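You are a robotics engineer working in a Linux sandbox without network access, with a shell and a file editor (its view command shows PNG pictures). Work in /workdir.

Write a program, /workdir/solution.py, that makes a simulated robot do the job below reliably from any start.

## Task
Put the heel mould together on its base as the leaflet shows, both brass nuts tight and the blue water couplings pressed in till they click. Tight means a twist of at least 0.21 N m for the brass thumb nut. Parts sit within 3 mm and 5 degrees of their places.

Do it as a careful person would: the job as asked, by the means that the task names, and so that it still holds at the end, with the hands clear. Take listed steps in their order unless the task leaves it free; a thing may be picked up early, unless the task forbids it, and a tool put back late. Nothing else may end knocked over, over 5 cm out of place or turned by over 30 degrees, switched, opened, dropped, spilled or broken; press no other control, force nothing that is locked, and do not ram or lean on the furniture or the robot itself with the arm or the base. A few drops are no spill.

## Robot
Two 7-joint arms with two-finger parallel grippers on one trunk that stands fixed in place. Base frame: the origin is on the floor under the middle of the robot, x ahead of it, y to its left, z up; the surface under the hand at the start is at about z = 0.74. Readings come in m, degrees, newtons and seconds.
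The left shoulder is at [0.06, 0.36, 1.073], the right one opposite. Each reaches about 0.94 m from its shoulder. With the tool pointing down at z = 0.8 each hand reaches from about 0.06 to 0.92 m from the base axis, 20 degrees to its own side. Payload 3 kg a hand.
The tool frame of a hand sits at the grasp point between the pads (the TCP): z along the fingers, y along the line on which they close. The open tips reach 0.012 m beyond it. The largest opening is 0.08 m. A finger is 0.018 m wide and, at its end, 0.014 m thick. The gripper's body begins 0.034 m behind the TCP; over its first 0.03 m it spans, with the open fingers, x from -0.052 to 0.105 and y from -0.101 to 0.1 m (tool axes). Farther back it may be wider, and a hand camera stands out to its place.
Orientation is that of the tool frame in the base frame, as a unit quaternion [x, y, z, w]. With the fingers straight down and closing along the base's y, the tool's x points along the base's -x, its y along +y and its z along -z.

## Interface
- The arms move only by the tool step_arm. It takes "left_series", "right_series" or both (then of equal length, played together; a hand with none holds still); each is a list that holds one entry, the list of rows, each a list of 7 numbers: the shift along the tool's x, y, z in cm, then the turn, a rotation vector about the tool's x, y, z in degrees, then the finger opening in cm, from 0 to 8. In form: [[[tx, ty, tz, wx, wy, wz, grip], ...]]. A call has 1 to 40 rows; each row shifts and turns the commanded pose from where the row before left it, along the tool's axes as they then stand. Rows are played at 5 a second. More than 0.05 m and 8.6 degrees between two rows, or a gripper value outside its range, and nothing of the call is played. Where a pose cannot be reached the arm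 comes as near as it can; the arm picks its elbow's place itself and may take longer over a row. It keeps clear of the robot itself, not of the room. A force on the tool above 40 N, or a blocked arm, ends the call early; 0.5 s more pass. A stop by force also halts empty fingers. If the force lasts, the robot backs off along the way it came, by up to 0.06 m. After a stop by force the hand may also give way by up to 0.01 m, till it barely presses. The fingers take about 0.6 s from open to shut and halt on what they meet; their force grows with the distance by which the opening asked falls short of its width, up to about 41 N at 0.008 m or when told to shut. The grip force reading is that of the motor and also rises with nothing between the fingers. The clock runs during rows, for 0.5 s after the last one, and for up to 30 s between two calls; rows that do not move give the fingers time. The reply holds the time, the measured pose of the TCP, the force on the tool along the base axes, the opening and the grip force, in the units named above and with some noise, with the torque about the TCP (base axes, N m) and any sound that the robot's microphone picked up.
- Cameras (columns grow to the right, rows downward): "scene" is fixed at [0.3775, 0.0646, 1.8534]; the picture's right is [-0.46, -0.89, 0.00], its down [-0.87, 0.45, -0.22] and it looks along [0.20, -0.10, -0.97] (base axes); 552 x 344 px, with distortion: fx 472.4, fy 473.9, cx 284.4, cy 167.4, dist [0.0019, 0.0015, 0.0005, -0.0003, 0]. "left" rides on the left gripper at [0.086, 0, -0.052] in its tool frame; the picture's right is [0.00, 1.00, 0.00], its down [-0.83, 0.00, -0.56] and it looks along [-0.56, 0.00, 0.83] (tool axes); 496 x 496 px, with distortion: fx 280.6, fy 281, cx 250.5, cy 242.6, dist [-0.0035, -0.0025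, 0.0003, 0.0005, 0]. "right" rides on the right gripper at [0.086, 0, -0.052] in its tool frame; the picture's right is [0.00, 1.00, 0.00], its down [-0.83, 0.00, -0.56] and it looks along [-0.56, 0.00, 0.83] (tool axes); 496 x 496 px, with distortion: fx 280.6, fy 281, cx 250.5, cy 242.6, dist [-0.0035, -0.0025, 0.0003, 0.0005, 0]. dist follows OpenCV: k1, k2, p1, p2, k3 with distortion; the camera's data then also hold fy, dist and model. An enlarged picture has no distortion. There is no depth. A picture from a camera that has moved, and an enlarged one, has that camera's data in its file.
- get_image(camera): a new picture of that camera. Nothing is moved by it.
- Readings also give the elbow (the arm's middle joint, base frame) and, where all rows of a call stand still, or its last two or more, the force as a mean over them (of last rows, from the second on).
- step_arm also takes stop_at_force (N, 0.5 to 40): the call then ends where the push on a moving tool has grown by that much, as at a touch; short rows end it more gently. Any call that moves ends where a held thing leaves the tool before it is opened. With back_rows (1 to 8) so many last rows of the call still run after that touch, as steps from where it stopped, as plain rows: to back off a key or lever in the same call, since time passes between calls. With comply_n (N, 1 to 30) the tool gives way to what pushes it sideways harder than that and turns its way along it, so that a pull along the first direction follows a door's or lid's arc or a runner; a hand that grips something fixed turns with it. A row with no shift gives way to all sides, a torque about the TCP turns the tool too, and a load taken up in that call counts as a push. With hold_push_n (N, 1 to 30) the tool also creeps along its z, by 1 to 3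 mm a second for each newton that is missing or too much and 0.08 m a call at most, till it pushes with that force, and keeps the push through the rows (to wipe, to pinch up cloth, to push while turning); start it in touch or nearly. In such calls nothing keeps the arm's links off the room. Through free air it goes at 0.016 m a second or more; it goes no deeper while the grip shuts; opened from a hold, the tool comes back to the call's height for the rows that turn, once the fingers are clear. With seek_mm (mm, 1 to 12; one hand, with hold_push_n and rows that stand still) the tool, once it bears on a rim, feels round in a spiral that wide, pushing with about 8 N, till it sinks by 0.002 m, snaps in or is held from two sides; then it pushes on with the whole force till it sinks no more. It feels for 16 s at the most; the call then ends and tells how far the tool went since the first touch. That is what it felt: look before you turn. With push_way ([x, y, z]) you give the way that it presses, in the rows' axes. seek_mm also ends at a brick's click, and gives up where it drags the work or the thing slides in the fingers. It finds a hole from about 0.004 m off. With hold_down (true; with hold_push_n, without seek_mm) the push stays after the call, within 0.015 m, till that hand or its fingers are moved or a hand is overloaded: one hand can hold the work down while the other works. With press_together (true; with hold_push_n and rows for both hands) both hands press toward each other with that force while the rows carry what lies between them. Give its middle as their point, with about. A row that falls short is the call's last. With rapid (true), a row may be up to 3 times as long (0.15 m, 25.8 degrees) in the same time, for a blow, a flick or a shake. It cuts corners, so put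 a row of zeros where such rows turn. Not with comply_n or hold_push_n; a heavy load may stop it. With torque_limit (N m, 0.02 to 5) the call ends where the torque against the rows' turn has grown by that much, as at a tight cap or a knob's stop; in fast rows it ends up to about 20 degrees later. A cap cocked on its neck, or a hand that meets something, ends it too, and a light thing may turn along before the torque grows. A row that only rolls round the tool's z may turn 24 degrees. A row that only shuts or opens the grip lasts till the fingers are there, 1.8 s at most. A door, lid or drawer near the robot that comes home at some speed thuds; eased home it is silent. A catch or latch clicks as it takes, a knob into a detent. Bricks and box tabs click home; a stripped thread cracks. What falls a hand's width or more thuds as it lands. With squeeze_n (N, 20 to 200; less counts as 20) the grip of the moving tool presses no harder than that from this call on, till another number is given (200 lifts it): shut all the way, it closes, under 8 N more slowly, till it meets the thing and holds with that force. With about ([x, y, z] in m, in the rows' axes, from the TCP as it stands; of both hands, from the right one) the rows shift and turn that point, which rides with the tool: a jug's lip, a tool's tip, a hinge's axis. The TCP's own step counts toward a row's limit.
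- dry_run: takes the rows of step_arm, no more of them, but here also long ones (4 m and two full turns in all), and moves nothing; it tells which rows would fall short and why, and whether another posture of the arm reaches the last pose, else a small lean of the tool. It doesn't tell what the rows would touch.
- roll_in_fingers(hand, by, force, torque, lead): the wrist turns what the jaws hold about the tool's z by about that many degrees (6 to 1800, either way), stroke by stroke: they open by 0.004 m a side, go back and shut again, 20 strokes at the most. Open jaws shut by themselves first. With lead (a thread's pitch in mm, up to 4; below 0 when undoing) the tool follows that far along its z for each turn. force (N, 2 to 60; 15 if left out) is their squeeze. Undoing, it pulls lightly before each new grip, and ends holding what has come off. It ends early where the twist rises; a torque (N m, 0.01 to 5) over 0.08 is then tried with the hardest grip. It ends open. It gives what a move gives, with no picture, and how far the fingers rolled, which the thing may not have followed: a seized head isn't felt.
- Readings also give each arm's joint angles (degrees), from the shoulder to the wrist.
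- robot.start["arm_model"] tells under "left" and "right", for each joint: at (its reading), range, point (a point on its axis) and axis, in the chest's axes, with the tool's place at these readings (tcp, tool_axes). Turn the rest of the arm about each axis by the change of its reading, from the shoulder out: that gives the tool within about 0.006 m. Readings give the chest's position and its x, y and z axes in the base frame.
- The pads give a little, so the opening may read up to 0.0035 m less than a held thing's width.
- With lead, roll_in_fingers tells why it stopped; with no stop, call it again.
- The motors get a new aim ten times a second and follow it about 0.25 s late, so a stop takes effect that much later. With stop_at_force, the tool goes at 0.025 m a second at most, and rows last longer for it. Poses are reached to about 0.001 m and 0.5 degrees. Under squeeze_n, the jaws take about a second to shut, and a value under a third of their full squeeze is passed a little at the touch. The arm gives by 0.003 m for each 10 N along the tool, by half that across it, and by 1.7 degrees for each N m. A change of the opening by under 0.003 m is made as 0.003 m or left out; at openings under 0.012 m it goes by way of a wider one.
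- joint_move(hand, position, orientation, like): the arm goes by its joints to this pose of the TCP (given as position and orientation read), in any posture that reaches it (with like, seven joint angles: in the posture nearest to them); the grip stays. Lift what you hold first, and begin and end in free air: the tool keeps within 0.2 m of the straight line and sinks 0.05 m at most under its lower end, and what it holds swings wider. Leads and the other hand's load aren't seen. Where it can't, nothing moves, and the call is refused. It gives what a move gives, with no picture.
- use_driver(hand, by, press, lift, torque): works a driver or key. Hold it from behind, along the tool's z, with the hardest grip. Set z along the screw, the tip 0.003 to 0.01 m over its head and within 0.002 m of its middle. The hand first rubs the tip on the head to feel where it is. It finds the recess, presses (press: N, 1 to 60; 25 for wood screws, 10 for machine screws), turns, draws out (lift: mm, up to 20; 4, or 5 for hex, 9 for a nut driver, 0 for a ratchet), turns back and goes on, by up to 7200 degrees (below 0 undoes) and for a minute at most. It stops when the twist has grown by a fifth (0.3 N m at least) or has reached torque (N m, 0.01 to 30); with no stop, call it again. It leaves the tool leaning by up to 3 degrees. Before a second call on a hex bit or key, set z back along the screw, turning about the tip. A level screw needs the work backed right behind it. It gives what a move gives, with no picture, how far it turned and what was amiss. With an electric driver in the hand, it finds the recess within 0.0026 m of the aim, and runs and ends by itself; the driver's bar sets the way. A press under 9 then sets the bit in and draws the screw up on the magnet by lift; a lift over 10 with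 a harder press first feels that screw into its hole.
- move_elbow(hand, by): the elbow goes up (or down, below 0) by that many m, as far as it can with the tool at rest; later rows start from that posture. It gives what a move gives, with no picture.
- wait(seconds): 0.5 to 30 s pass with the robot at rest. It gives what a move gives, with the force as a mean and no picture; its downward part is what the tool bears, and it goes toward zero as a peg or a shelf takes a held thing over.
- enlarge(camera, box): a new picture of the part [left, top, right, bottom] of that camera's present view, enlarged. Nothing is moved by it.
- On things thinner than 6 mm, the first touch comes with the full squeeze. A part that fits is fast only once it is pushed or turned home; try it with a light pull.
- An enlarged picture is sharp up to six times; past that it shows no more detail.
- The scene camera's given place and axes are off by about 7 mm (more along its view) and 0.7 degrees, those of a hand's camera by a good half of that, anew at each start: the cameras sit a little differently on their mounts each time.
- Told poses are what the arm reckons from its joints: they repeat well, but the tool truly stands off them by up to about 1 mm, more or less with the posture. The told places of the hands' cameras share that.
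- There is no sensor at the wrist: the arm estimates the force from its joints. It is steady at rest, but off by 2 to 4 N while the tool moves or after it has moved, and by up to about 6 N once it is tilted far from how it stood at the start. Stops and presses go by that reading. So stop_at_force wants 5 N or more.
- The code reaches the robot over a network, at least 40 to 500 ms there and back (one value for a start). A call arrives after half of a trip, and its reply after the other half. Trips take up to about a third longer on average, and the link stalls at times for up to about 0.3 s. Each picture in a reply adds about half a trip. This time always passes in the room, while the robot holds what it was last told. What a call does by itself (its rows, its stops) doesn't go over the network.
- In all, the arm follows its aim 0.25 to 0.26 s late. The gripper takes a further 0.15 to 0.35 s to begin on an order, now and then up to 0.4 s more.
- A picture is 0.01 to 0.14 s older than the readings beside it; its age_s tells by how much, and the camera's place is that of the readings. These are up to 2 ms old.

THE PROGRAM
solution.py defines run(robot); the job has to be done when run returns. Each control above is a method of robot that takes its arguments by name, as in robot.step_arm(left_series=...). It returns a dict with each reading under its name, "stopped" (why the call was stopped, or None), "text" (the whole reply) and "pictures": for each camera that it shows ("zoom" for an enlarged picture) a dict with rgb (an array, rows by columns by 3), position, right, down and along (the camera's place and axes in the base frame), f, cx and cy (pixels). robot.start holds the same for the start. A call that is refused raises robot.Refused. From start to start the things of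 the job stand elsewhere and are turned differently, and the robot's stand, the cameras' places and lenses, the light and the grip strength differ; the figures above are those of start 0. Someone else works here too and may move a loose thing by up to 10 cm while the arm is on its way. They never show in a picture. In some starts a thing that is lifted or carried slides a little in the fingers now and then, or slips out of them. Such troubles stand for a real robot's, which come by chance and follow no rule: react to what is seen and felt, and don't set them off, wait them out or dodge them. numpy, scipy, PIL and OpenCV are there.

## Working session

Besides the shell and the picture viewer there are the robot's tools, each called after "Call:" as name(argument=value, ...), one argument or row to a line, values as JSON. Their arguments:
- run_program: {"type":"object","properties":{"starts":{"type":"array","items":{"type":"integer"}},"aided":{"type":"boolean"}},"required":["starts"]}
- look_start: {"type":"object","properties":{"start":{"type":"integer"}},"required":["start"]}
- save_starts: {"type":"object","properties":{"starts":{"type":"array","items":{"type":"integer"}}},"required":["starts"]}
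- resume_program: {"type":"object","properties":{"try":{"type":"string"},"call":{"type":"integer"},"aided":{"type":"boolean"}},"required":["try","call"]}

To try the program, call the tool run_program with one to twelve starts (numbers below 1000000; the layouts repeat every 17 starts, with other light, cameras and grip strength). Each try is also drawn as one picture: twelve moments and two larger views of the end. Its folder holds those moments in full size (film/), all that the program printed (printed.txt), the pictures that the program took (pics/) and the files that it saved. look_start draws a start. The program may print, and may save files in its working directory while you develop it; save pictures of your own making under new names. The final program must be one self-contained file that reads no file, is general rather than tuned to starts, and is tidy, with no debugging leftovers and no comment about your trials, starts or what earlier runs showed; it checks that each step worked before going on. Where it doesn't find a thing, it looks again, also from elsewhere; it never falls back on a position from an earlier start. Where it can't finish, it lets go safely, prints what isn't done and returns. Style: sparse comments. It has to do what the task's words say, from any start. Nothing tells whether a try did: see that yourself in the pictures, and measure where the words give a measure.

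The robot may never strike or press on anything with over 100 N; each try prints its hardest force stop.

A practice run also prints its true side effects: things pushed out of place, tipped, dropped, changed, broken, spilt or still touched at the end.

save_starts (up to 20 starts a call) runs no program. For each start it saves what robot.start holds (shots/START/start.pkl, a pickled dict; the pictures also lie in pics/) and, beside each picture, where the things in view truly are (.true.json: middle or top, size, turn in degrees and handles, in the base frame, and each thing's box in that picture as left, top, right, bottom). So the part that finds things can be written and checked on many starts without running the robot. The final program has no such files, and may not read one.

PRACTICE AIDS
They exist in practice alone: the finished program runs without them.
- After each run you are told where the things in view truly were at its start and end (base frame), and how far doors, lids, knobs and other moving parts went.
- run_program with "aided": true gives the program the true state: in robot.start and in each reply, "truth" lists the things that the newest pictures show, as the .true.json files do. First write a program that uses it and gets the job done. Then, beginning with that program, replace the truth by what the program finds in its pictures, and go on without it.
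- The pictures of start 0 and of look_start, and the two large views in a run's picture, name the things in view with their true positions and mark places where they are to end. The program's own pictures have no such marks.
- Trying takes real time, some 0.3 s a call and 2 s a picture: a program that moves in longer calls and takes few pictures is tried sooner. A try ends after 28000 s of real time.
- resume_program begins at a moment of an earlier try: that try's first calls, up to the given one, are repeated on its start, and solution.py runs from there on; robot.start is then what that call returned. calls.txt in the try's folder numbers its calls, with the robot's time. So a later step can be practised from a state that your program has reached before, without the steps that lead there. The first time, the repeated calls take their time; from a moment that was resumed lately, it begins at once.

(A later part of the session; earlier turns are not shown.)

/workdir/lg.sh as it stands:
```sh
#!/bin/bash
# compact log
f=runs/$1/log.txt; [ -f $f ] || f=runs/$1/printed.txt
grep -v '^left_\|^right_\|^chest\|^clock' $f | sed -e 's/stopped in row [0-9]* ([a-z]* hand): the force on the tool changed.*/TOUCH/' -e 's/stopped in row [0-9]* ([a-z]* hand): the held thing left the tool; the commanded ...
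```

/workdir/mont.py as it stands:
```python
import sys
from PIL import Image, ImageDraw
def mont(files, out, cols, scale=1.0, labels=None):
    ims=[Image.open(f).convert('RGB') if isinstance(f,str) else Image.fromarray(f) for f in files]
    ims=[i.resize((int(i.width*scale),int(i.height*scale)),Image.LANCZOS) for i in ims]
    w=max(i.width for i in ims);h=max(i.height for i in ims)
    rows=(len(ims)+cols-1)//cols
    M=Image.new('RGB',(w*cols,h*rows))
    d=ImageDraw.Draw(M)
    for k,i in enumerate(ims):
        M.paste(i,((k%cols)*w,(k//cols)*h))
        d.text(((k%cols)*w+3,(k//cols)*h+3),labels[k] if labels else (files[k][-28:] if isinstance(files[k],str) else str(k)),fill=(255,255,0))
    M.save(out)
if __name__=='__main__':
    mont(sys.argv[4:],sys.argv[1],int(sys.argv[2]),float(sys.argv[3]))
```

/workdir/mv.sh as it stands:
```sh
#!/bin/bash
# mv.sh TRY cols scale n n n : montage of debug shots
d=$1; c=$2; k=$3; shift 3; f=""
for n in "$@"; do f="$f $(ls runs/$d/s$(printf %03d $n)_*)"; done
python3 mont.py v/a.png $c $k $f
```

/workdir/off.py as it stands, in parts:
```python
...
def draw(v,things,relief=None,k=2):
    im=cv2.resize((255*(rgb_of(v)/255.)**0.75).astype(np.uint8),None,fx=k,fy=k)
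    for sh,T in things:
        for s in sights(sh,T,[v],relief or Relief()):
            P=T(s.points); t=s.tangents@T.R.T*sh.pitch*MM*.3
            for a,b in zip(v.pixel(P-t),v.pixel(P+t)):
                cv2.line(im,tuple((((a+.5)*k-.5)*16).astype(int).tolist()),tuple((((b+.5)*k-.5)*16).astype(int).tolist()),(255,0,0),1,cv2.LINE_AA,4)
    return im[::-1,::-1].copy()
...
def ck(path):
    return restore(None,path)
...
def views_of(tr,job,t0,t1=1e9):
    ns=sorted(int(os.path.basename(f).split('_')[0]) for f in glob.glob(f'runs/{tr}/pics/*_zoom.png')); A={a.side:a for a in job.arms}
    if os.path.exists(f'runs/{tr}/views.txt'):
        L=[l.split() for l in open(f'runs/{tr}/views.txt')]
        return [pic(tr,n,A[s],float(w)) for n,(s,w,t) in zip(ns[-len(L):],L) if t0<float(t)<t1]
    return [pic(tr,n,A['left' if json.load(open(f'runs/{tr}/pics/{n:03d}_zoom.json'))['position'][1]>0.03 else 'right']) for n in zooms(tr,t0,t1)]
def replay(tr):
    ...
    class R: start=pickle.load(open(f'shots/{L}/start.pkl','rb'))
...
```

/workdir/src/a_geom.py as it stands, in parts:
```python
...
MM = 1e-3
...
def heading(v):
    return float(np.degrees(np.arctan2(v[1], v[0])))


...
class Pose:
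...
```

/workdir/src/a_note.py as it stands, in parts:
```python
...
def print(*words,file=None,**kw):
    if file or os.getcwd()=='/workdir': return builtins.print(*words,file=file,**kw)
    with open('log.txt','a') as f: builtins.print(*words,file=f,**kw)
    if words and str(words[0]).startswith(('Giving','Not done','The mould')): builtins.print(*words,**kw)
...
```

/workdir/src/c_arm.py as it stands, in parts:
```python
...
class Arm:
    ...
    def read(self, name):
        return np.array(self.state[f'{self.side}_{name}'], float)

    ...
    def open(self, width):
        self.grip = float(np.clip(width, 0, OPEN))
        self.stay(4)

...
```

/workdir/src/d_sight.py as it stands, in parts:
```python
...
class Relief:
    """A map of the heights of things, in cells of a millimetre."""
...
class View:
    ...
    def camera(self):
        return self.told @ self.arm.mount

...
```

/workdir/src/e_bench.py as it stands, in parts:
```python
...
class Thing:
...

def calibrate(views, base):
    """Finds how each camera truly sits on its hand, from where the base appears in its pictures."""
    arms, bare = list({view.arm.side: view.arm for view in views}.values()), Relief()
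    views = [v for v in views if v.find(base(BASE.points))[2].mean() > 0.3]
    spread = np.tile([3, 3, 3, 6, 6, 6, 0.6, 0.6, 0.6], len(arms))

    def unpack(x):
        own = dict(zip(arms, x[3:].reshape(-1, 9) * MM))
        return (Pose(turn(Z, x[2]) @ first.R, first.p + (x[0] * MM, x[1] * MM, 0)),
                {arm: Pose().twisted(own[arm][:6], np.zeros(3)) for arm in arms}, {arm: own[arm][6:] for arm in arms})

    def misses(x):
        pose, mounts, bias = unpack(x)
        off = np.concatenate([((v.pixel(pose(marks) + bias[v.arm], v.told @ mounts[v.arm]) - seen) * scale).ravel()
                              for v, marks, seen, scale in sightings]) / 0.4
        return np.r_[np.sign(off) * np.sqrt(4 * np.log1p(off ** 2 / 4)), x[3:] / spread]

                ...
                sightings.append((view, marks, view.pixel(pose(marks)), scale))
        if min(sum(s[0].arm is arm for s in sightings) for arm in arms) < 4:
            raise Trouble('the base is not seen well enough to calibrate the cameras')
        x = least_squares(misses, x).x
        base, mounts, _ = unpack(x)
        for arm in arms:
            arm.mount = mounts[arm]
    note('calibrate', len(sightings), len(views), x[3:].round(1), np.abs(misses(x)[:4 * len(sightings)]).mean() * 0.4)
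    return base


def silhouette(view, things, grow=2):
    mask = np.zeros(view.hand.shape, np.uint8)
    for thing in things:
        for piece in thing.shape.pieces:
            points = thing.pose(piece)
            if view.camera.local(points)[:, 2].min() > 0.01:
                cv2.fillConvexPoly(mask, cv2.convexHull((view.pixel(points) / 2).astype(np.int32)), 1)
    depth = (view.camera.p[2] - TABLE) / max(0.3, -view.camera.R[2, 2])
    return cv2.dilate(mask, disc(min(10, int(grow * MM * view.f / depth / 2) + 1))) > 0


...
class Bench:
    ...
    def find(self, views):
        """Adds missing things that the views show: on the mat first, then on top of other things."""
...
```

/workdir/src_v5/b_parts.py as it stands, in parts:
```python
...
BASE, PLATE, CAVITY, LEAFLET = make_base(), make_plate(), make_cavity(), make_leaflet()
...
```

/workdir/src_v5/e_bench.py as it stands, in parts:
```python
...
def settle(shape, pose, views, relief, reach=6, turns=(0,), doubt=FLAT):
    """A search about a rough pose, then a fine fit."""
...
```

View /workdir/v/a.png

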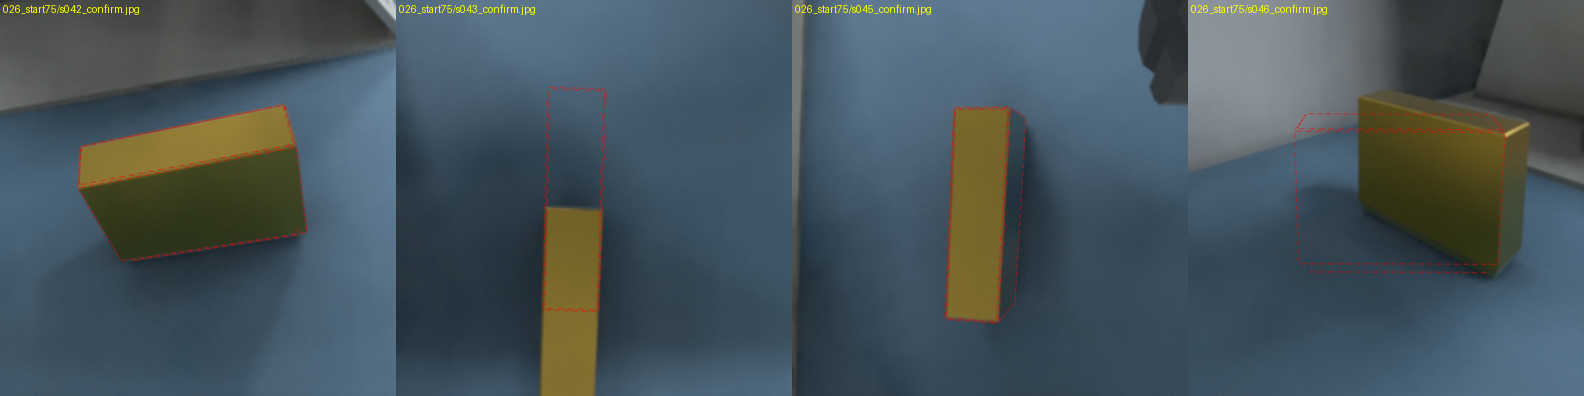

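View /workdir/runs/026_start75/film.png

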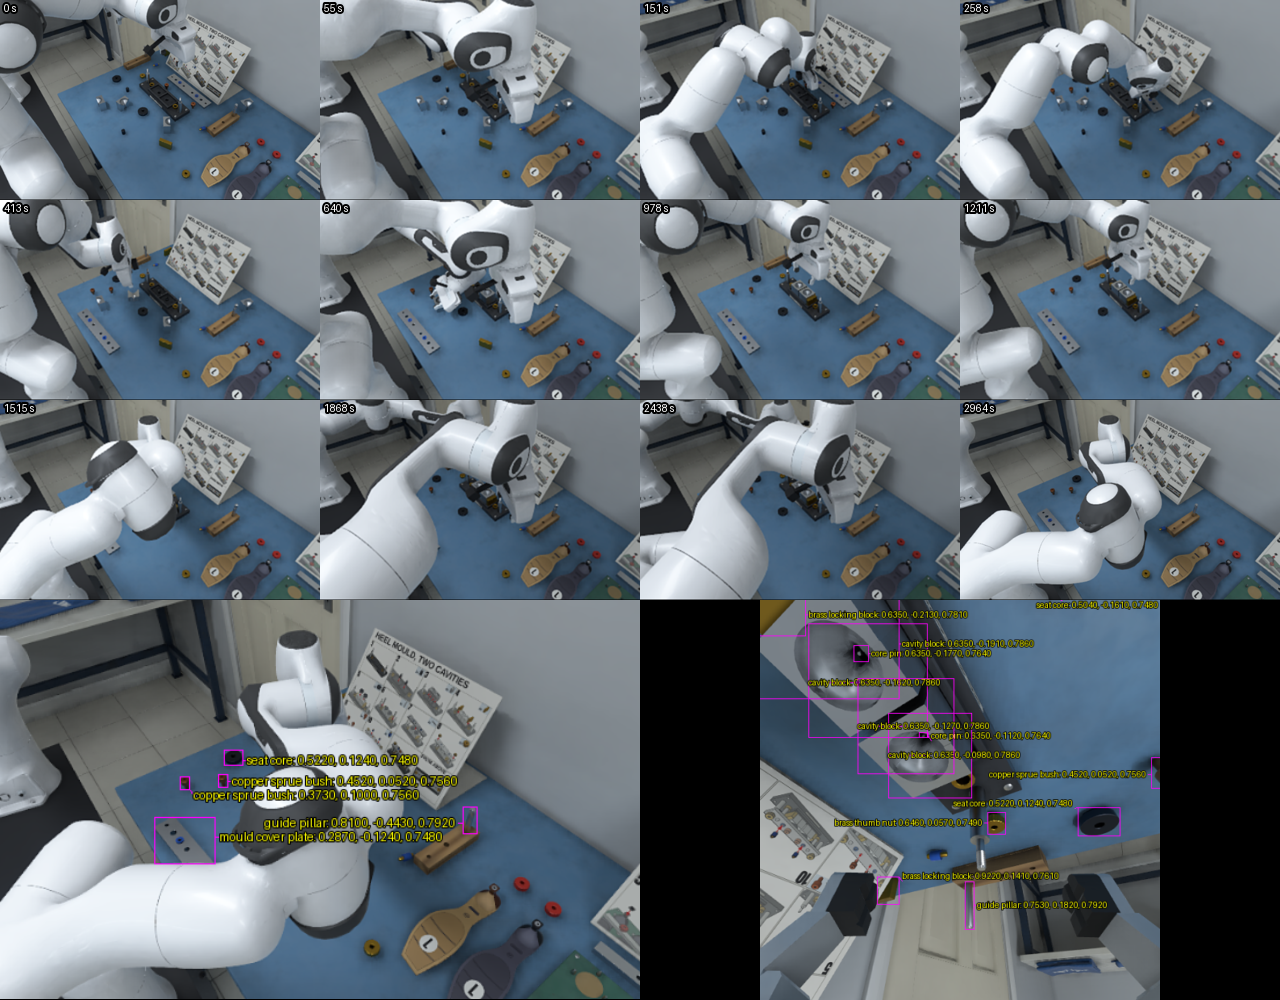

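```bash
cd /workdir; W=190 ./lg.sh 026_start76 | awk '/== pull/{p=1} p' | grep -v "^CK\| host\| no \| dry" | cut -c1-150 | head -150
```

```text
== pull right 0.08 yaw 0 lean -15 z 16.9 0.05
 s005 confirm 0.82 0.96 20.27 1.62 0.39
 lower [-0.4 0.5 1.1] [-3. 0.9 3. ] None 
 pulled [0.5 -0. 1. ] [1. 2.4 4. ] None
 review cavity block 0.3 0.5 -2.75
gone cavity block [0.612 0.189 0.766] 0.3 0.5 -2.75
 review water coupling 0.25 0.01 -7.03
gone water coupling [0.6 0.25 0.748] 0.25 0.01 -7.03
found cover plate [0.731 -0.067 0.741] -0.31 0.69 0.98 19.83
found cavity block [0.8472 0.0659 0.7715] 2 0.51 0.99 6.07 0.3 1
found cavity block [0.8679 0.1284 0.7545] 90 0.71 0.95 5.19 0.81 1
== cover plate [0.731 -0.067 0.749] to [0.512 -0.242 0.74 ] right 6.08 yaw 90 lean 0 z 17.8 > yaw 75 lean 0 z 16.8 clock 221.6
 s006 confirm 0.76 0.99 19.19 0.9 0.13
 lower [0.4 0.5 0.3] [-0.7 -0.3 -0.4] None 
 shut 51.9 52.0 27.8
 lower [0.7 0.2 0.4] [-0.9 1.2 1.2] None 
 s007 confirm 0.85 0.99 22.01 1.71 0.21
 review rack 0.4 0.56 -0.17
 review locking block 0.42 0.95 3.56
 review core pin 0.41 0.77 1.57
found water coupling [0.5996 0.2503 0.7484] 89 0.66 0.84 5.85 0.0 0
== sprue bush [0.633 -0.011 0.763] to [0.416 0.078 0.74 ] right 2.84 yaw 30 lean 0 z 38.2 > yaw -0 lean 0 z 32.0 clock 294.9
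 s008 confirm 0.93 0.98 11.16 1.0 0.23
 lower [0.1 -0.8 -0.7] [-1.8 -1. 0.4] None 
 shut 21.0 22.0 28.1
 lower [-0.2 0.5 -0. ] [-1.4 -0.5 0.5] None 
 s009 confirm 0.95 0.82 10.4 1.38 0.01
== core pin [0.503 0.024 0.758] to core pin at -32 mm right 1.87 yaw 150 lean 0 z 29.3 > yaw -28 lean -0 z 35.4 clock 334.8
 s010 confirm 0.93 0.96 10.16 1.51 0.02
 lower [0.5 -0. -0.7] [-2.7 -1.2 1.7] None 
 shut 14.9 15.79 27.7
 s011 in hand 0.57 [3.2 -0.9 12.2] [0.2 -3.7 0. ]
 lower [0.2 0.5 0.6] [-2.4 0.4 0.8] None 
 lower [0.7 -0.3 2.6] [-3.7 -0.4 9.2] None 
 lower [0.7 0.2 2.4] [-4.6 -0.7 14.5] None 
 lower [0.2 1.1 1.5] [-7.6 -0.3 19.8] None 
 s013 seated [0.46 0.39 0.46] [0.2 0.5 -0. ] 0.16 True
Retrying: the core pin at -32 mm is not seen in its place
 review seat core 0.2 0.89 -0.34
gone seat core [0.316 0.082 0.748] 0.2 0.89 -0.34
 review thumb nut 0.23 0.66 -2.01
gone thumb nut [0.495 0.126 0.749] 0.23 0.66 -2.01
 review sprue bush 0.23 0.53 -3.01
gone sprue bush [0.417 0.077 0.757] 0.23 0.53 -3.01
found seat core [0.3239 0.0761 0.7482] 0 0.45 0.93 5.34 0.12 0
found thumb nut [0.5014 0.1171 0.7495] 0 0.42 0.81 2.72 0.0 1
found thumb nut [0.5014 0.1171 0.7495] 0 0.42 0.81 2.72 0.0 1
found sprue bush [0.3886 0.0914 0.7495] 71 0.53 0.76 2.99 0.04 1
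found sprue bush [0.3902 0.0929 0.7495] 71 0.52 0.74 2.55 0.04 1
 review thumb nut 0.46 0.84 3.73
 review sprue bush 0.47 0.83 3.08
 socket core pin [0.635 -0.013 0.746] 0.32 0.24 1.0 1.01
 socket core pin [0.635 -0.078 0.746] 0.23 0.46 0.99 3.55
found core pin [0.628 -0.0775 0.7686] 58 0.69 0.99 5.37 0.0 2
== core pin [0.628 -0.077 0.769] to [0.487 0.033 0.746] right 4.48 yaw -180 lean 55 z 36.4 > yaw -45 lean 55 z 23.2 clock 408.0
 s014 confirm 0.91 0.99 9.78 3.53 1.17
 identify 0 0 -9
Retrying: the core pin lies otherwise than thought
 socket core pin [0.635 -0.013 0.746] 0.32 0.28 1.0 1.45
 socket core pin [0.635 -0.078 0.746] 0.44 0.5 1.0 4.12
found core pin [0.6278 -0.0774 0.7687] 60 0.71 1.0 5.82 0.0 2
== core pin [0.628 -0.077 0.769] to [0.487 0.033 0.746] right 5.98 yaw 179 lean 55 z 36.3 > yaw -46 lean 55 z 22.8 clock 475.8
 s015 confirm 0.92 0.99 9.81 2.92 0.46
 identify 0 0 -9
Retrying: the core pin lies otherwise than thought
== core pin [0.626 -0.075 0.768] to [0.487 0.011 0.746] right 7.99 yaw 179 lean 35 z 39.8 > yaw 44 lean 35 z 26.7 clock 514.5
 s016 confirm 0.91 0.99 9.58 1.95 0.15
 identify 0.66 0.98 6.15
 lower [-0.6 0.5 0.5] [-1.1 2. 0.9] None 
 shut 14.9 15.8 27.8
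 lower [0.1 -0.1 -0.4] [-0.9 2.7 3.5] None 
== core pin [0.626 -0.077 0.768] to [0.512 0.029 0.746] right 8.31 yaw -31 lean 0 z 33.9 > yaw -1 lean -0 z 21.4 clock 544.3
 s017 confirm 0.9 0.98 9.74 2.24 0.81
 identify 0 0 -9
 lower [0.1 0.1 0.2] [-0.5 1.4 1.3] None 
 shut 14.6 23.52 27.5
 lower [-0.1 -0.1 0.2] [-3.4 -1.3 4.2] None 
 s018 confirm 0.31 0.65 -0.66 6.41 0.13
 identify 0.88 0.94 8.45
== core pin [0.51 -0.063 0.758] to core pin at +32 mm right 2.0 yaw 165 lean 0 z 29.3 > yaw -30 lean 0 z 35.4 clock 582.6
 s019 confirm 0.92 0.97 10.05 1.32 0.02
 lower [0.5 0.4 -0.8] [-1.8 2.2 1.6] None 
 shut 14.9 15.8 28.2
 s020 in hand 0.57 [0.5 -0.2 11.9] [0. -0.2 -0. ]
 lower [-0.3 0.4 -0.7] [-1.2 0.2 1.7] None 
 lower [0.4 0.1 1.9] [-2. -0.1 4.6] None 
 lower [0.9 0.5 1.8] [-3. -1.1 11.3] None 
 lower [0.5 -0.3 1.8] [-6. -1.9 10.3] None 
 lower [0.3 0.3 1.8] [-4.1 -1.3 9.9] None 
 lower [-0.5 0.4 -3.2] [-0.2 2.5 1.1] None 
 s022 seated [0.84 0.78 0.81] [-0.8 -0.4 -1.2] 0.58 True
== core pin [0.489 0.02 0.748] to [0.416 0.193 0.748] left 14.12 yaw 4 lean 15 z 16.1 > yaw -11 lean 15 z 16.1 clock 632.7
 s023 confirm 0.0 0.01 -9.59 6.36 0.0
 identify 0 0 -9
Retrying: the core pin is not where it was
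 review thumb nut 0.17 0.43 -5.51
gone thumb nut [0.501 0.117 0.749] 0.17 0.43 -5.51
 review sprue bush 0.05 0.01 -10.56
gone sprue bush [0.389 0.091 0.749] 0.05 0.01 -10.56
found thumb nut [0.494 0.1266 0.7495] 0 0.65 0.84 6.9 0.0 0
found sprue bush [0.4184 0.0775 0.7565] 0 0.69 0.83 6.59 0.0 0
 review cavity block 0.21 0.94 0.42
gone cavity block [0.847 0.066 0.771] 0.21 0.94 0.42
 review seat core 0.14 0.76 -3.15
gone seat core [0.324 0.076 0.748] 0.14 0.76 -3.15
found cavity block [0.6121 0.1885 0.7663] 0 0.71 1.0 11.65 0.0 0
found seat core [0.3163 0.0823 0.7479] 0 0.65 0.93 9.29 0.03 0
hunch core pin [0.462 -0.114 0.752] -0.18
hunch core pin [0.45 -0.14 0.752] -0.43
hunch core pin [0.354 0.064 0.752] -0.63
hunch core pin [0.428 -0.004 0.752] -0.69
found core pin [0.418 -0.0397 0.748 ] 89 0.7 0.77 4.34 0.2 1
found core pin [0.418 -0.0397 0.748 ] 89 0.7 0.77 4.34 0.2 1
== core pin [0.418 -0.04 0.748] to [0.495 0.01 0.748] left 12.84 yaw -59 lean 15 z 16.3 > yaw -29 lean 15 z 16.3 clock 829.7
 s024 confirm 0.0 0.5 -0.0 6.36 0.0
 identify 0.62 0.66 1.01
Retrying: the core pin lies otherwise than thought
== core pin [0.431 -0.04 0.75 ] to [0.391 0.213 0.748] left 16.41 yaw -63 lean 8 z 19.6 > yaw -18 lean 8 z 17.8 clock 845.3
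 s025 confirm 0.0 0.5 -0.0 5.38 0.45
 identify 0.62 0.3 -0.05
Retrying: the core pin is not where it was
found core pin [0.409 -0.0446 0.748 ] 89 0.71 0.98 6.15 0.04 0
== core pin [0.409 -0.045 0.748] to [0.494 0.041 0.748] left 14.4 yaw -57 lean 15 z 16.3 > yaw 33 lean 15 z 16.3 clock 865.2
 s026 confirm 0.0 0.5 -0.0 6.36 0.0
 identify 0.0 0.5 -0.0
Retrying: the core pin is not where it was
found core pin [0.4179 -0.0393 0.748 ] 90 0.65 0.92 4.63 0.12 0
== core pin [0.418 -0.039 0.748] to [0.496 0.01 0.748] left 14.32 yaw -57 lean 15 z 16.3 > yaw -27 lean 15 z 16.3 clock 892.4
 s027 confirm 0.0 0.5 -0.0 6.36 0.0
 identify 0.59 0.71 1.07
Retrying: the core pin lies otherwise than thought
== cavity block [0.4 -0.023 0.766] to [0.498 0.014 0.74 ] left 1.63 yaw -62 lean 0 z 48.2 > yaw -2 lean -0 z 48.6 clock 906.3
 s028 confirm 0.86 0.99 13.91 0.65 0.37
 lower [-0. 0.4 0.1] [-1.4 0.3 1.4] None 
 shut 53.9 54.0 28.0
 lower [0.4 0.2 0.2] [0.1 1.7 3.7] None 
 s029 confirm 0.87 0.99 14.01 0.52 0.12
== core pin [0.416 -0.04 0.758] to core pin at -32 mm right 2.34 yaw 60 lean 0 z 29.4 > yaw 27 lean 0 z 35.4 clock 936.3
 s030 confirm 0.45 0.81 2.47 5.72 0.0
 identify 0.85 0.95 8.12
Retrying: the core pin lies otherwise than thought
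== core pin [0.409 -0.045 0.749] to [0.39 -0.05 0.748] right 12.78 yaw 32 lean 15 z 20.1 > yaw 2 lean 15 z 19.2 clock 948.3
 s031 confirm 0.85 0.95 8.61 0.62 0.1
 identify 0.88 0.94 8.46
 lower [0.2 0.2 0.8] [-1.1 0.2 2.3] None 
 shut 14.6 15.79 27.8
 lower [0.4 -0.2 0.2] [-0.2 -1. 3.1] None 
 s032 confirm 0.9 0.94 9.15 3.24 0.96
 identify 0.9 0.93 8.53
== core pin [0.373 -0.053 0.748] to core pin at -32 mm right 10.15 yaw -179 lean 50 z 18.0 > yaw 179 lean -40 z 36.4 clock 978.6
```

```bash
cd /workdir; ./mv.sh 026_start76 4 0.4 10 11 13 14 17 19 20 24; W=190 ./lg.sh 026_start76 | awk '/clock 978.6/{p=1} p' | grep "^==\|Retry\|in hand\|seated" | cut -c1-150 | head -40
```

```text
== core pin [0.373 -0.053 0.748] to core pin at -32 mm right 10.15 yaw -179 lean 50 z 18.0 > yaw 179 lean -40 z 36.4 clock 978.6
Retrying: the core pin lies otherwise than thought
== core pin [0.372 -0.049 0.748] to core pin at -32 mm right 10.65 yaw -179 lean 50 z 18.0 > yaw 179 lean -40 z 36.4 clock 990.3
Retrying: the move is out of reach
== core pin [0.372 -0.049 0.748] to [0.387 -0.041 0.748] right 11.79 yaw 1 lean 15 z 16.0 > yaw 31 lean 15 z 16.2 clock 996.7
Retrying: the core pin lies otherwise than thought
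== core pin [0.374 -0.053 0.748] to [0.377 -0.067 0.748] right 11.72 yaw 90 lean 15 z 17.6 > yaw 15 lean 15 z 17.8 clock 1009.9
== core pin [0.371 -0.052 0.748] to [0.373 -0.052 0.741] right 7.09 yaw 105 lean 50 z 16.5 > yaw 105 lean -32 z 17.5 clock 1043.0
Retrying: the right hand finds no way
== core pin [0.371 -0.052 0.748] to [0.388 -0.041 0.748] left 12.6 yaw -75 lean 15 z 16.1 > yaw 30 lean 15 z 16.2 clock 1043.0
== core pin [0.373 -0.051 0.748] to core pin at -32 mm right 10.22 yaw -150 lean 50 z 18.0 > yaw 179 lean -40 z 36.4 clock 1091.8
Retrying: the core pin lies otherwise than thought
== core pin [0.37 -0.049 0.748] to core pin at -32 mm right 10.73 yaw -150 lean 50 z 18.0 > yaw 179 lean -40 z 36.4 clock 1111.2
 s042 in hand 0.84 [0.9 -0.1 0.7] [-0.1 -0. 0.1]
 s044 seated [0.88 0.84 0.79] [0.2 -0.4 -1.2] 0.56 True
== cavity block [0.498 0.014 0.766] to cavity block at +18 mm right 0.42 yaw 178 lean 0 z 48.9 > yaw 90 lean -0 z 68.6 clock 1149.2
 s046 in hand 0.87 [1.2 -0.6 0.1] [-0.2 0.3 0. ]
 s048 seated [0.87 0.81 0.79] [0.3 0.8 0.8] 0.54 True
== cavity block [0.612 0.189 0.766] to cavity block at -18 mm left 0.73 yaw -70 lean 0 z 48.8 > yaw -90 lean -0 z 68.6 clock 1183.5
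 s050 in hand 0.73 [0.2 -0.6 -0.3] [-0. -0.1 -0. ]
 s052 seated [0.88 0.84 0.78] [0.3 -0. 0.8] 0.54 True
== cavity block [0.453 -0.157 0.766] to cavity block at -47 mm right 1.06 yaw 126 lean 0 z 48.7 > yaw 90 lean 0 z 68.6 clock 1223.6
 s054 in hand 0.9 [0.2 -0.5 -0.1] [-0.4 0.4 0. ]
 s056 seated [0.79 0.74 0.7 ] [-0. 0.4 0.8] 0.34 True
== cavity block [0.853 -0.36 0.766] to cavity block at +47 mm right 2.54 yaw -100 lean 0 z 48.8 > yaw 90 lean -0 z 68.6 clock 1267.5
 s058 in hand 0.87 [2.4 -0.5 -0.2] [-0.4 -0.3 -0.1]
 s060 in hand 0.86 [0.6 0. -0.1] [-0.3 0.7 0. ]
 s062 seated [0.88 0.83 0.79] [-0.4 0.1 0.8] 0.36 True
== locking block [0.71 -0.254 0.761] to locking block at -69 mm right 1.67 yaw 79 lean 0 z 37.8 > yaw 90 lean -0 z 58.2 clock 1317.0
 s064 in hand 0.94 [-0.1 -0.8 -0.7] [-0.1 0.2 0. ]
 s066 seated [0.92 0.88 0.84] [-0.1 0.4 0.7] 0.24 True
== locking block [0.516 0.204 0.761] to locking block at +69 mm left 2.42 yaw -41 lean 0 z 38.4 > yaw -90 lean 0 z 58.2 clock 1354.6
 s068 in hand 0.95 [0.1 -0. 0.5] [0. 0.2 0. ]
 s070 seated [0.86 0.82 0.78] [0.3 -0. 0.4] 0.39 True
== seat core [0.316 0.082 0.748] to seat core at +32 mm right 1.46 yaw 150 lean 0 z 19.2 > yaw 0 lean -0 z 86.1 clock 1397.7
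 s072 in hand 0.92 [-1.1 -2.4 0. ] [-0.3 0.2 -0. ]
 s074 seated [0.88 0.84 0.8 ] [-0.6 -0.8 -0.3] 0.59 True
== seat core [0.353 -0.215 0.748] to seat core at -32 mm left 2.24 yaw 15 lean 0 z 19.5 > yaw -45 lean -0 z 86.1 clock 1439.5
 s076 in hand 0.89 [-0.2 -0.1 -0.5] [-0. -0. 0.]
 s078 seated [0.83 0.79 0.75] [0.3 0.1 0.2] 0.14 True
```

View /workdir/v/a.png

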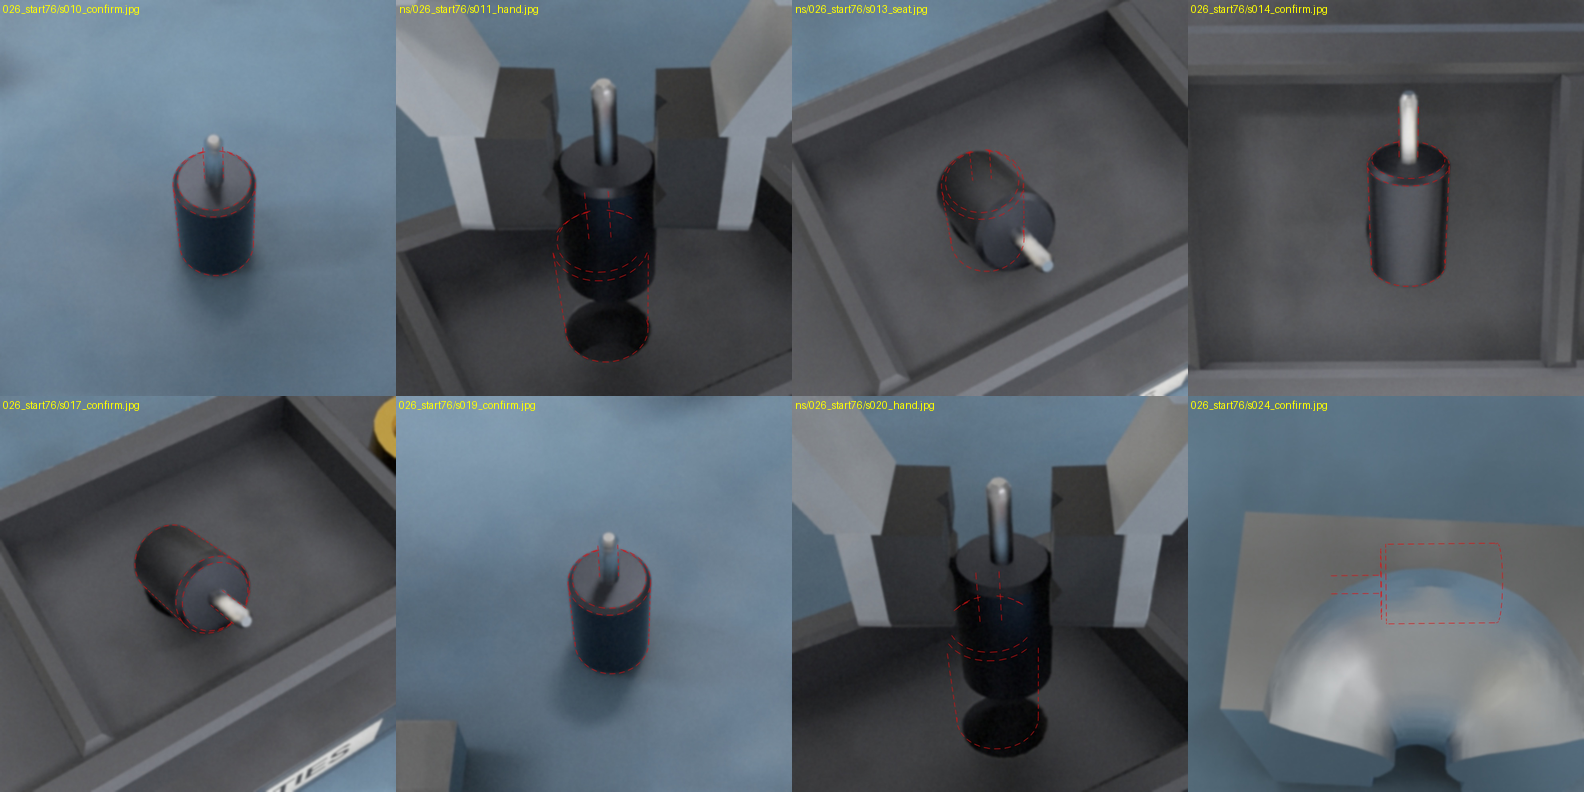

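```bash
cd /workdir; grep -h calibrate runs/026_start7*/log.txt -A1 | grep -v "^found\|^--"; ls runs/026_start76/ck_* | sort -t_ -k3 -n | head -8; cat > k2.py <<'E'
exec(open('off.py').read())
tr='026_start76'; j=ck(tr+'/ck_334.8.pkl'); W=j.bench
vs=views_of(tr,j,365,385); print(len(vs))
ims=[]
for v in vs:
    print(v.arm.side,v.f,v.camera.p.round(3),v.camera.R[:,2].round(2))
    ims.append(draw(v,[(t.shape,t.pose) for t in W.things if t.shape is not LEAFLET],None,2))
cv2.imwrite('v/a.png',np.hstack(ims[:2])[...,::-1])
E
python3 k2.py; grep -n " 3[5678][0-9]\." runs/026_start76/calls.txt | cut -c1-100 | tr '\n' ';'
```

```text
calibrate 20 20 [ -3.    1.1 -12.9   2.1   5.   -6.3  -0.7  -0.2  -0.3   1.    3.7   0.8
  -3.   -2.5  -0.8   0.7   0.2  -0.2] 0.09
calibrate 20 20 [-0.8  3.3  2.7  2.1 -4.   2.4  0.9 -0.2  0.1 -2.7  1.1 -1.8 -8.4 10.4
  3.8 -0.9  0.2 -0. ] 0.11
calibrate 19 19 [-1.4 -1.2 -1.6 -0.5  0.1 -0.4  0.4  0.4 -0.1 -2.6 -2.4 -0.6  2.4 -3.1
  5.8 -0.4 -0.4 -0.2] 0.08
calibrate 20 20 [-1.5  0.7 -6.8 -5.   0.5 -1.1 -0.3  0.6 -0.1  1.8 -2.6 -2.5 -1.2  5.8
  2.4  0.3 -0.6  0.1] 0.11
calibrate 20 20 [-1.7  0.8 -2.8 -3.1 -0.4 -7.   0.3  0.4  0.  -3.7 -0.1  5.6  0.6  2.8
 -8.6 -0.3 -0.4  0.3] 0.09
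calibrate 20 20 [-1.1 -2.3 -3.4 -5.  -1.2 11.6  0.3  0.5  0.1 -6.1  0.6 -9.5 -6.6  9.6
  7.3 -0.3 -0.5 -0.4] 0.19
calibrate 20 20 [ 3.6  0.6 -9.2 -2.8  0.3 -9.5  0.1  0.4 -0.4 -2.3 -0.5  2.2  2.1  2.9
  5.7 -0.1 -0.4 -0.2] 0.1
calibrate 20 20 [-0.5  0.3 10.2 -5.8  0.8  1.5  0.5  0.2  0.4 -0.3  2.5 -9.3 -3.3  0.1
 -2.3 -0.5 -0.2 -0.3] 0.08
runs/026_start76/ck_160.6.pkl
runs/026_start76/ck_195.9.pkl
runs/026_start76/ck_213.5.pkl
runs/026_start76/ck_221.6.pkl
runs/026_start76/ck_280.1.pkl
runs/026_start76/ck_294.9.pkl
runs/026_start76/ck_334.8.pkl
runs/026_start76/ck_380.3.pkl
2
right 1015.8 [ 0.558 -0.044  0.901] [ 0.46 -0.23 -0.86]
right 432.0 [ 0.574 -0.048  1.031] [ 0.22 -0.12 -0.97]
188:188 351.4 s step_arm;189:189 353.3 s step_arm;190:190 355.6 s step_arm;191:191 355.8 s dry_run;192:192 362.4 s step_arm;193:193 362.6 s enlarge;194:194 362.9 s enlarge;195:195 364.7 s step_arm;196:196 366.3 s step_arm;197:197 369.4 s step_arm;198:198 370.4 s step_arm;199:199 371.7 s step_arm;200:200 373.2 s step_arm;201:201 375.4 s step_arm;202:202 377.2 s step_arm;203:203 378.1 s step_arm;204:204 380.3 s step_arm;205:205 380.5 s enlarge;206:206 380.9 s dry_run;207:207 383.5 s step_arm;208:208 383.7 s enlarge;209:209 384.0 s dry_run;
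```

View /workdir/v/a.png

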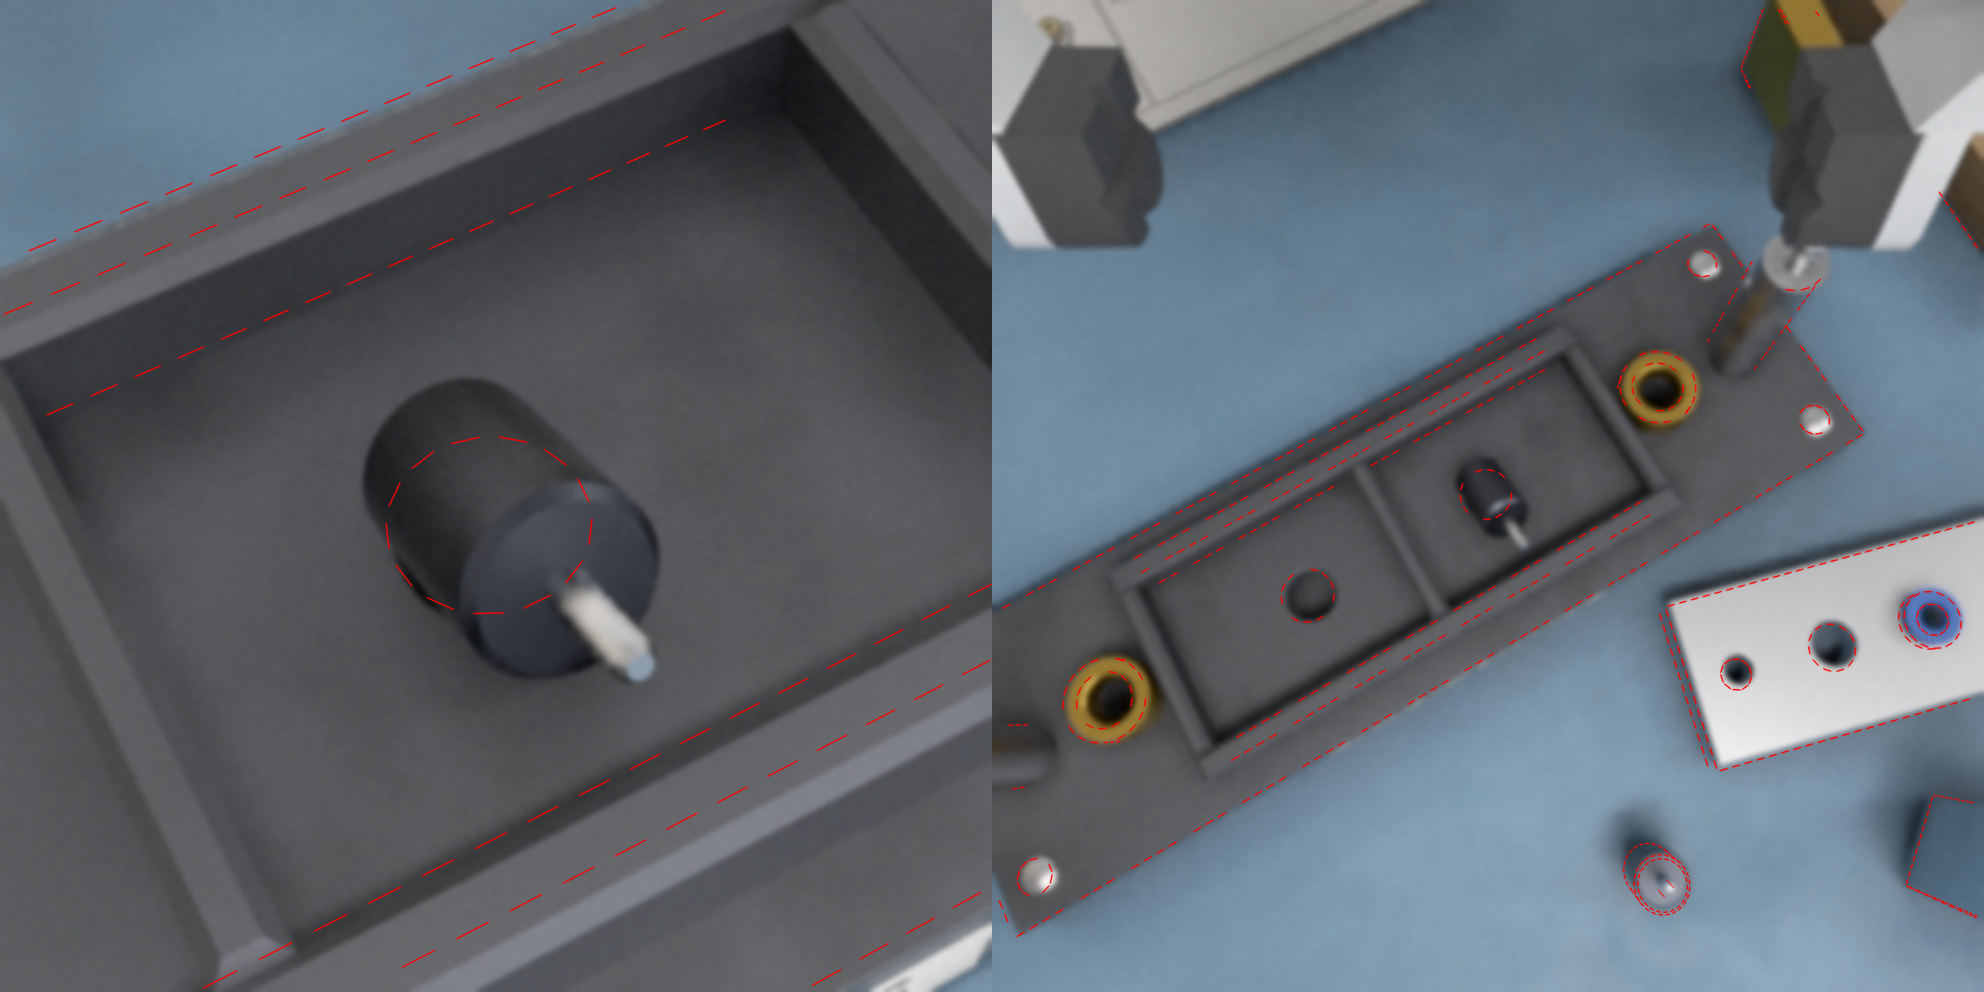

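```bash
cd /workdir; cat > k2.py <<'E'
exec(open('off.py').read())
tr='026_start76'; j=ck(tr+'/ck_334.8.pkl'); W=j.bench
vs=views_of(tr,j,385,391)[:1]+views_of(tr,j,196,213.6)[:2]; print(len(vs))
ims=[]
for v in vs:
    print(v.arm.side,v.f,v.camera.p.round(3),v.camera.R[:,2].round(2))
    ims.append(draw(v,[(t.shape,t.pose) for t in W.things if t.shape is not LEAFLET],None,2)[::1,::1])
cv2.imwrite('v/a.png',cv2.resize(np.hstack(ims[:3])[...,::-1],None,fx=.66,fy=.66,interpolation=cv2.INTER_AREA))
E
python3 k2.py; cat runs/026_start76/pics/0{59,60}_zoom.json | tr -d ' \n' | cut -c1-900
```

```text
2
right 431.9 [ 0.811 -0.175  0.954] [-0.64  0.36 -0.69]
right 277.8 [ 0.712 -0.074  0.851] [ 0.76  0.01 -0.65]
{"position":[0.3169,-0.1454,1.0681],"right":[-0.0006,1.0,-0.0023],"down":[0.9383,0.0014,0.346],"along":[0.346,-0.0019,-0.9383],"f":475.2,"cx":420.5,"cy":363.9,"age_s":0.047}cat: runs/026_start76/pics/059_zoom.json: No such file or directory
```

View /workdir/v/a.png

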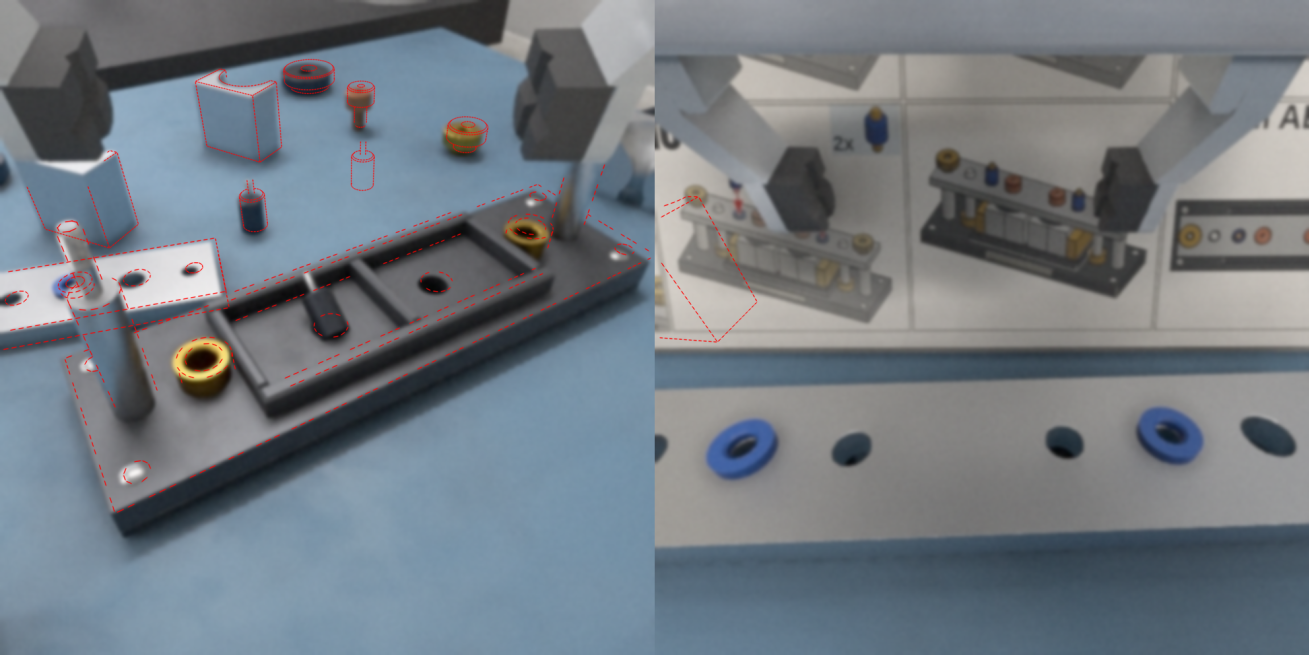

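```bash
cd /workdir; cat > k3.py <<'E'
exec(open('off.py').read())
import inspect
tr=sys.argv[1]
job,views,base=replay(tr)
src=open('src/e_bench.py').read(); src=src[src.index('def calibrate'):src.index('def silhouette')]
src=src.replace("    return base\n","    r=misses(x)[:4*len(sightings)].reshape(-1,4)*0.4; [print(s[0].arm.side[0],s[0].camera.p.round(2),q.round(2)) for s,q in zip(sightings,r) if np.abs(q).max()>.45]\n    return base\n")
later=views_of(tr,job,330,float(sys.argv[2]))
for sp in ('3, 3, 3, 6, 6, 6','4, 4, 9, 8, 8, 8'):
    exec(src.replace('3, 3, 3, 6, 6, 6',sp))
    for a in job.arms: a.mount=Pose()
    b=calibrate(views,base); print(b.p.round(4),heading(b.R[:,0]))
    out=[]
    for v in later:
        if v.find(b(BASE.points))[2].mean()>.3:
            p=settle(BASE,b,[v],Relief.BARE,4.5,(0,),(2,2,.01,.01,.01,1))
            out.append(f"{v.arm.side[0]}{((p.p-b.p)[:2]/MM).round(1)}")
    print(' '.join(out))
E
python3 k3.py 026_start76 700; cat shots/8/pics/*scene.true.json | head -c 600
```

```text
calibrate 20 20 [-1.1 -2.3 -3.4 -5.  -1.2 11.6  0.3  0.5  0.1 -6.1  0.6 -9.5 -6.6  9.6  7.3 -0.3 -0.5 -0.4] 0.19
r [ 0.49 -0.15  1.08] [ 0.68 -0.04  0.6  -0.17]
r [ 0.49 -0.15  1.08] [ 0.46 -0.22 -0.02 -0.31]
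r [ 0.72 -0.09  1.02] [ 0.29 -0.56  0.43  0.07]
r [ 0.72 -0.09  1.02] [ 0.09  0.06 -0.36  0.45]
[ 0.6352 -0.0453  0.74  ] 0.07719246412072557
r[-1.8  0.6] r[-0.5 -0.8] r[ 1.  -1.4] r[ 1.  -3.6] r[-0.4 -0.1] r[0.1 0.9] r[ 0.7 -1. ] r[-0.8 -0.4] r[-1.8  0.6] r[-0.3 -1.5] r[-0.3 -0. ] r[-2.  0.] l[0.6 0.3] l[0.7 0.4] l[0.3 0.3] l[0.3 0.3] l[0.4 0.5] l[0.5 0.6]
calibrate 20 20 [-1.2 -2.4 -3.4 -5.4 -1.1 11.7  0.3  0.5  0.1 -6.3  0.6 -9.8 -6.9 10.   7.5 -0.3 -0.5 -0.1] 0.19
r [ 0.49 -0.15  1.08] [ 0.69 -0.09  0.66 -0.23]
r [ 0.62 -0.21  1.  ] [-0.41  0.05 -0.45  0.29]
r [ 0.72 -0.09  1.02] [ 0.25 -0.55  0.37  0.09]
r [ 0.72 -0.09  1.02] [ 0.17  0.05 -0.37  0.47]
[ 0.6352 -0.0453  0.74  ] 0.07302328863219892
r[-1.8  0.4] r[-0.4 -0.9] r[ 0.9 -1.4] r[ 1.  -3.5] r[-0.4  2.6] r[0.4 0.8] r[ 0.6 -1.2] r[-0.8 -0.4] r[-1.8  0.8] r[-0.3 -1.3] r[-0.3 -0.1] r[-2.  -0.1] l[0.6 0.3] l[0.7 0.4] l[0.3 0.3] l[0.4 0.3] l[0.5 0.5] l[0.5 0.6]
{"time_s": 0.0, "things": [{"name": "mould cover plate", "centre": [0.776, -0.067, 0.748], "size": [0.286, 0.052, 0.016], "yaw": -88.0, "tilt": 0, "foot_top_z": [0.74, 0.756], "box": [222, 147, 285, 200]}, {"name": "core pin", "centre": [0.715, -0.076, 0.758], "size": [0.016, 0.016, 0.036], "yaw": 78.0, "tilt": 0, "foot_top_z": [0.74, 0.776], "box": [269, 168, 275, 179]}, {"name": "cavity block", "centre": [0.399, -0.023, 0.766], "size": [0.029, 0.054, 0.052], "yaw": -62.0, "tilt": 0, "foot_top_z": [0.74, 0.792], "box": [342, 207, 362, 229]}, {"name": "cavity block", "centre": [0.612, 0.188, 0
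```

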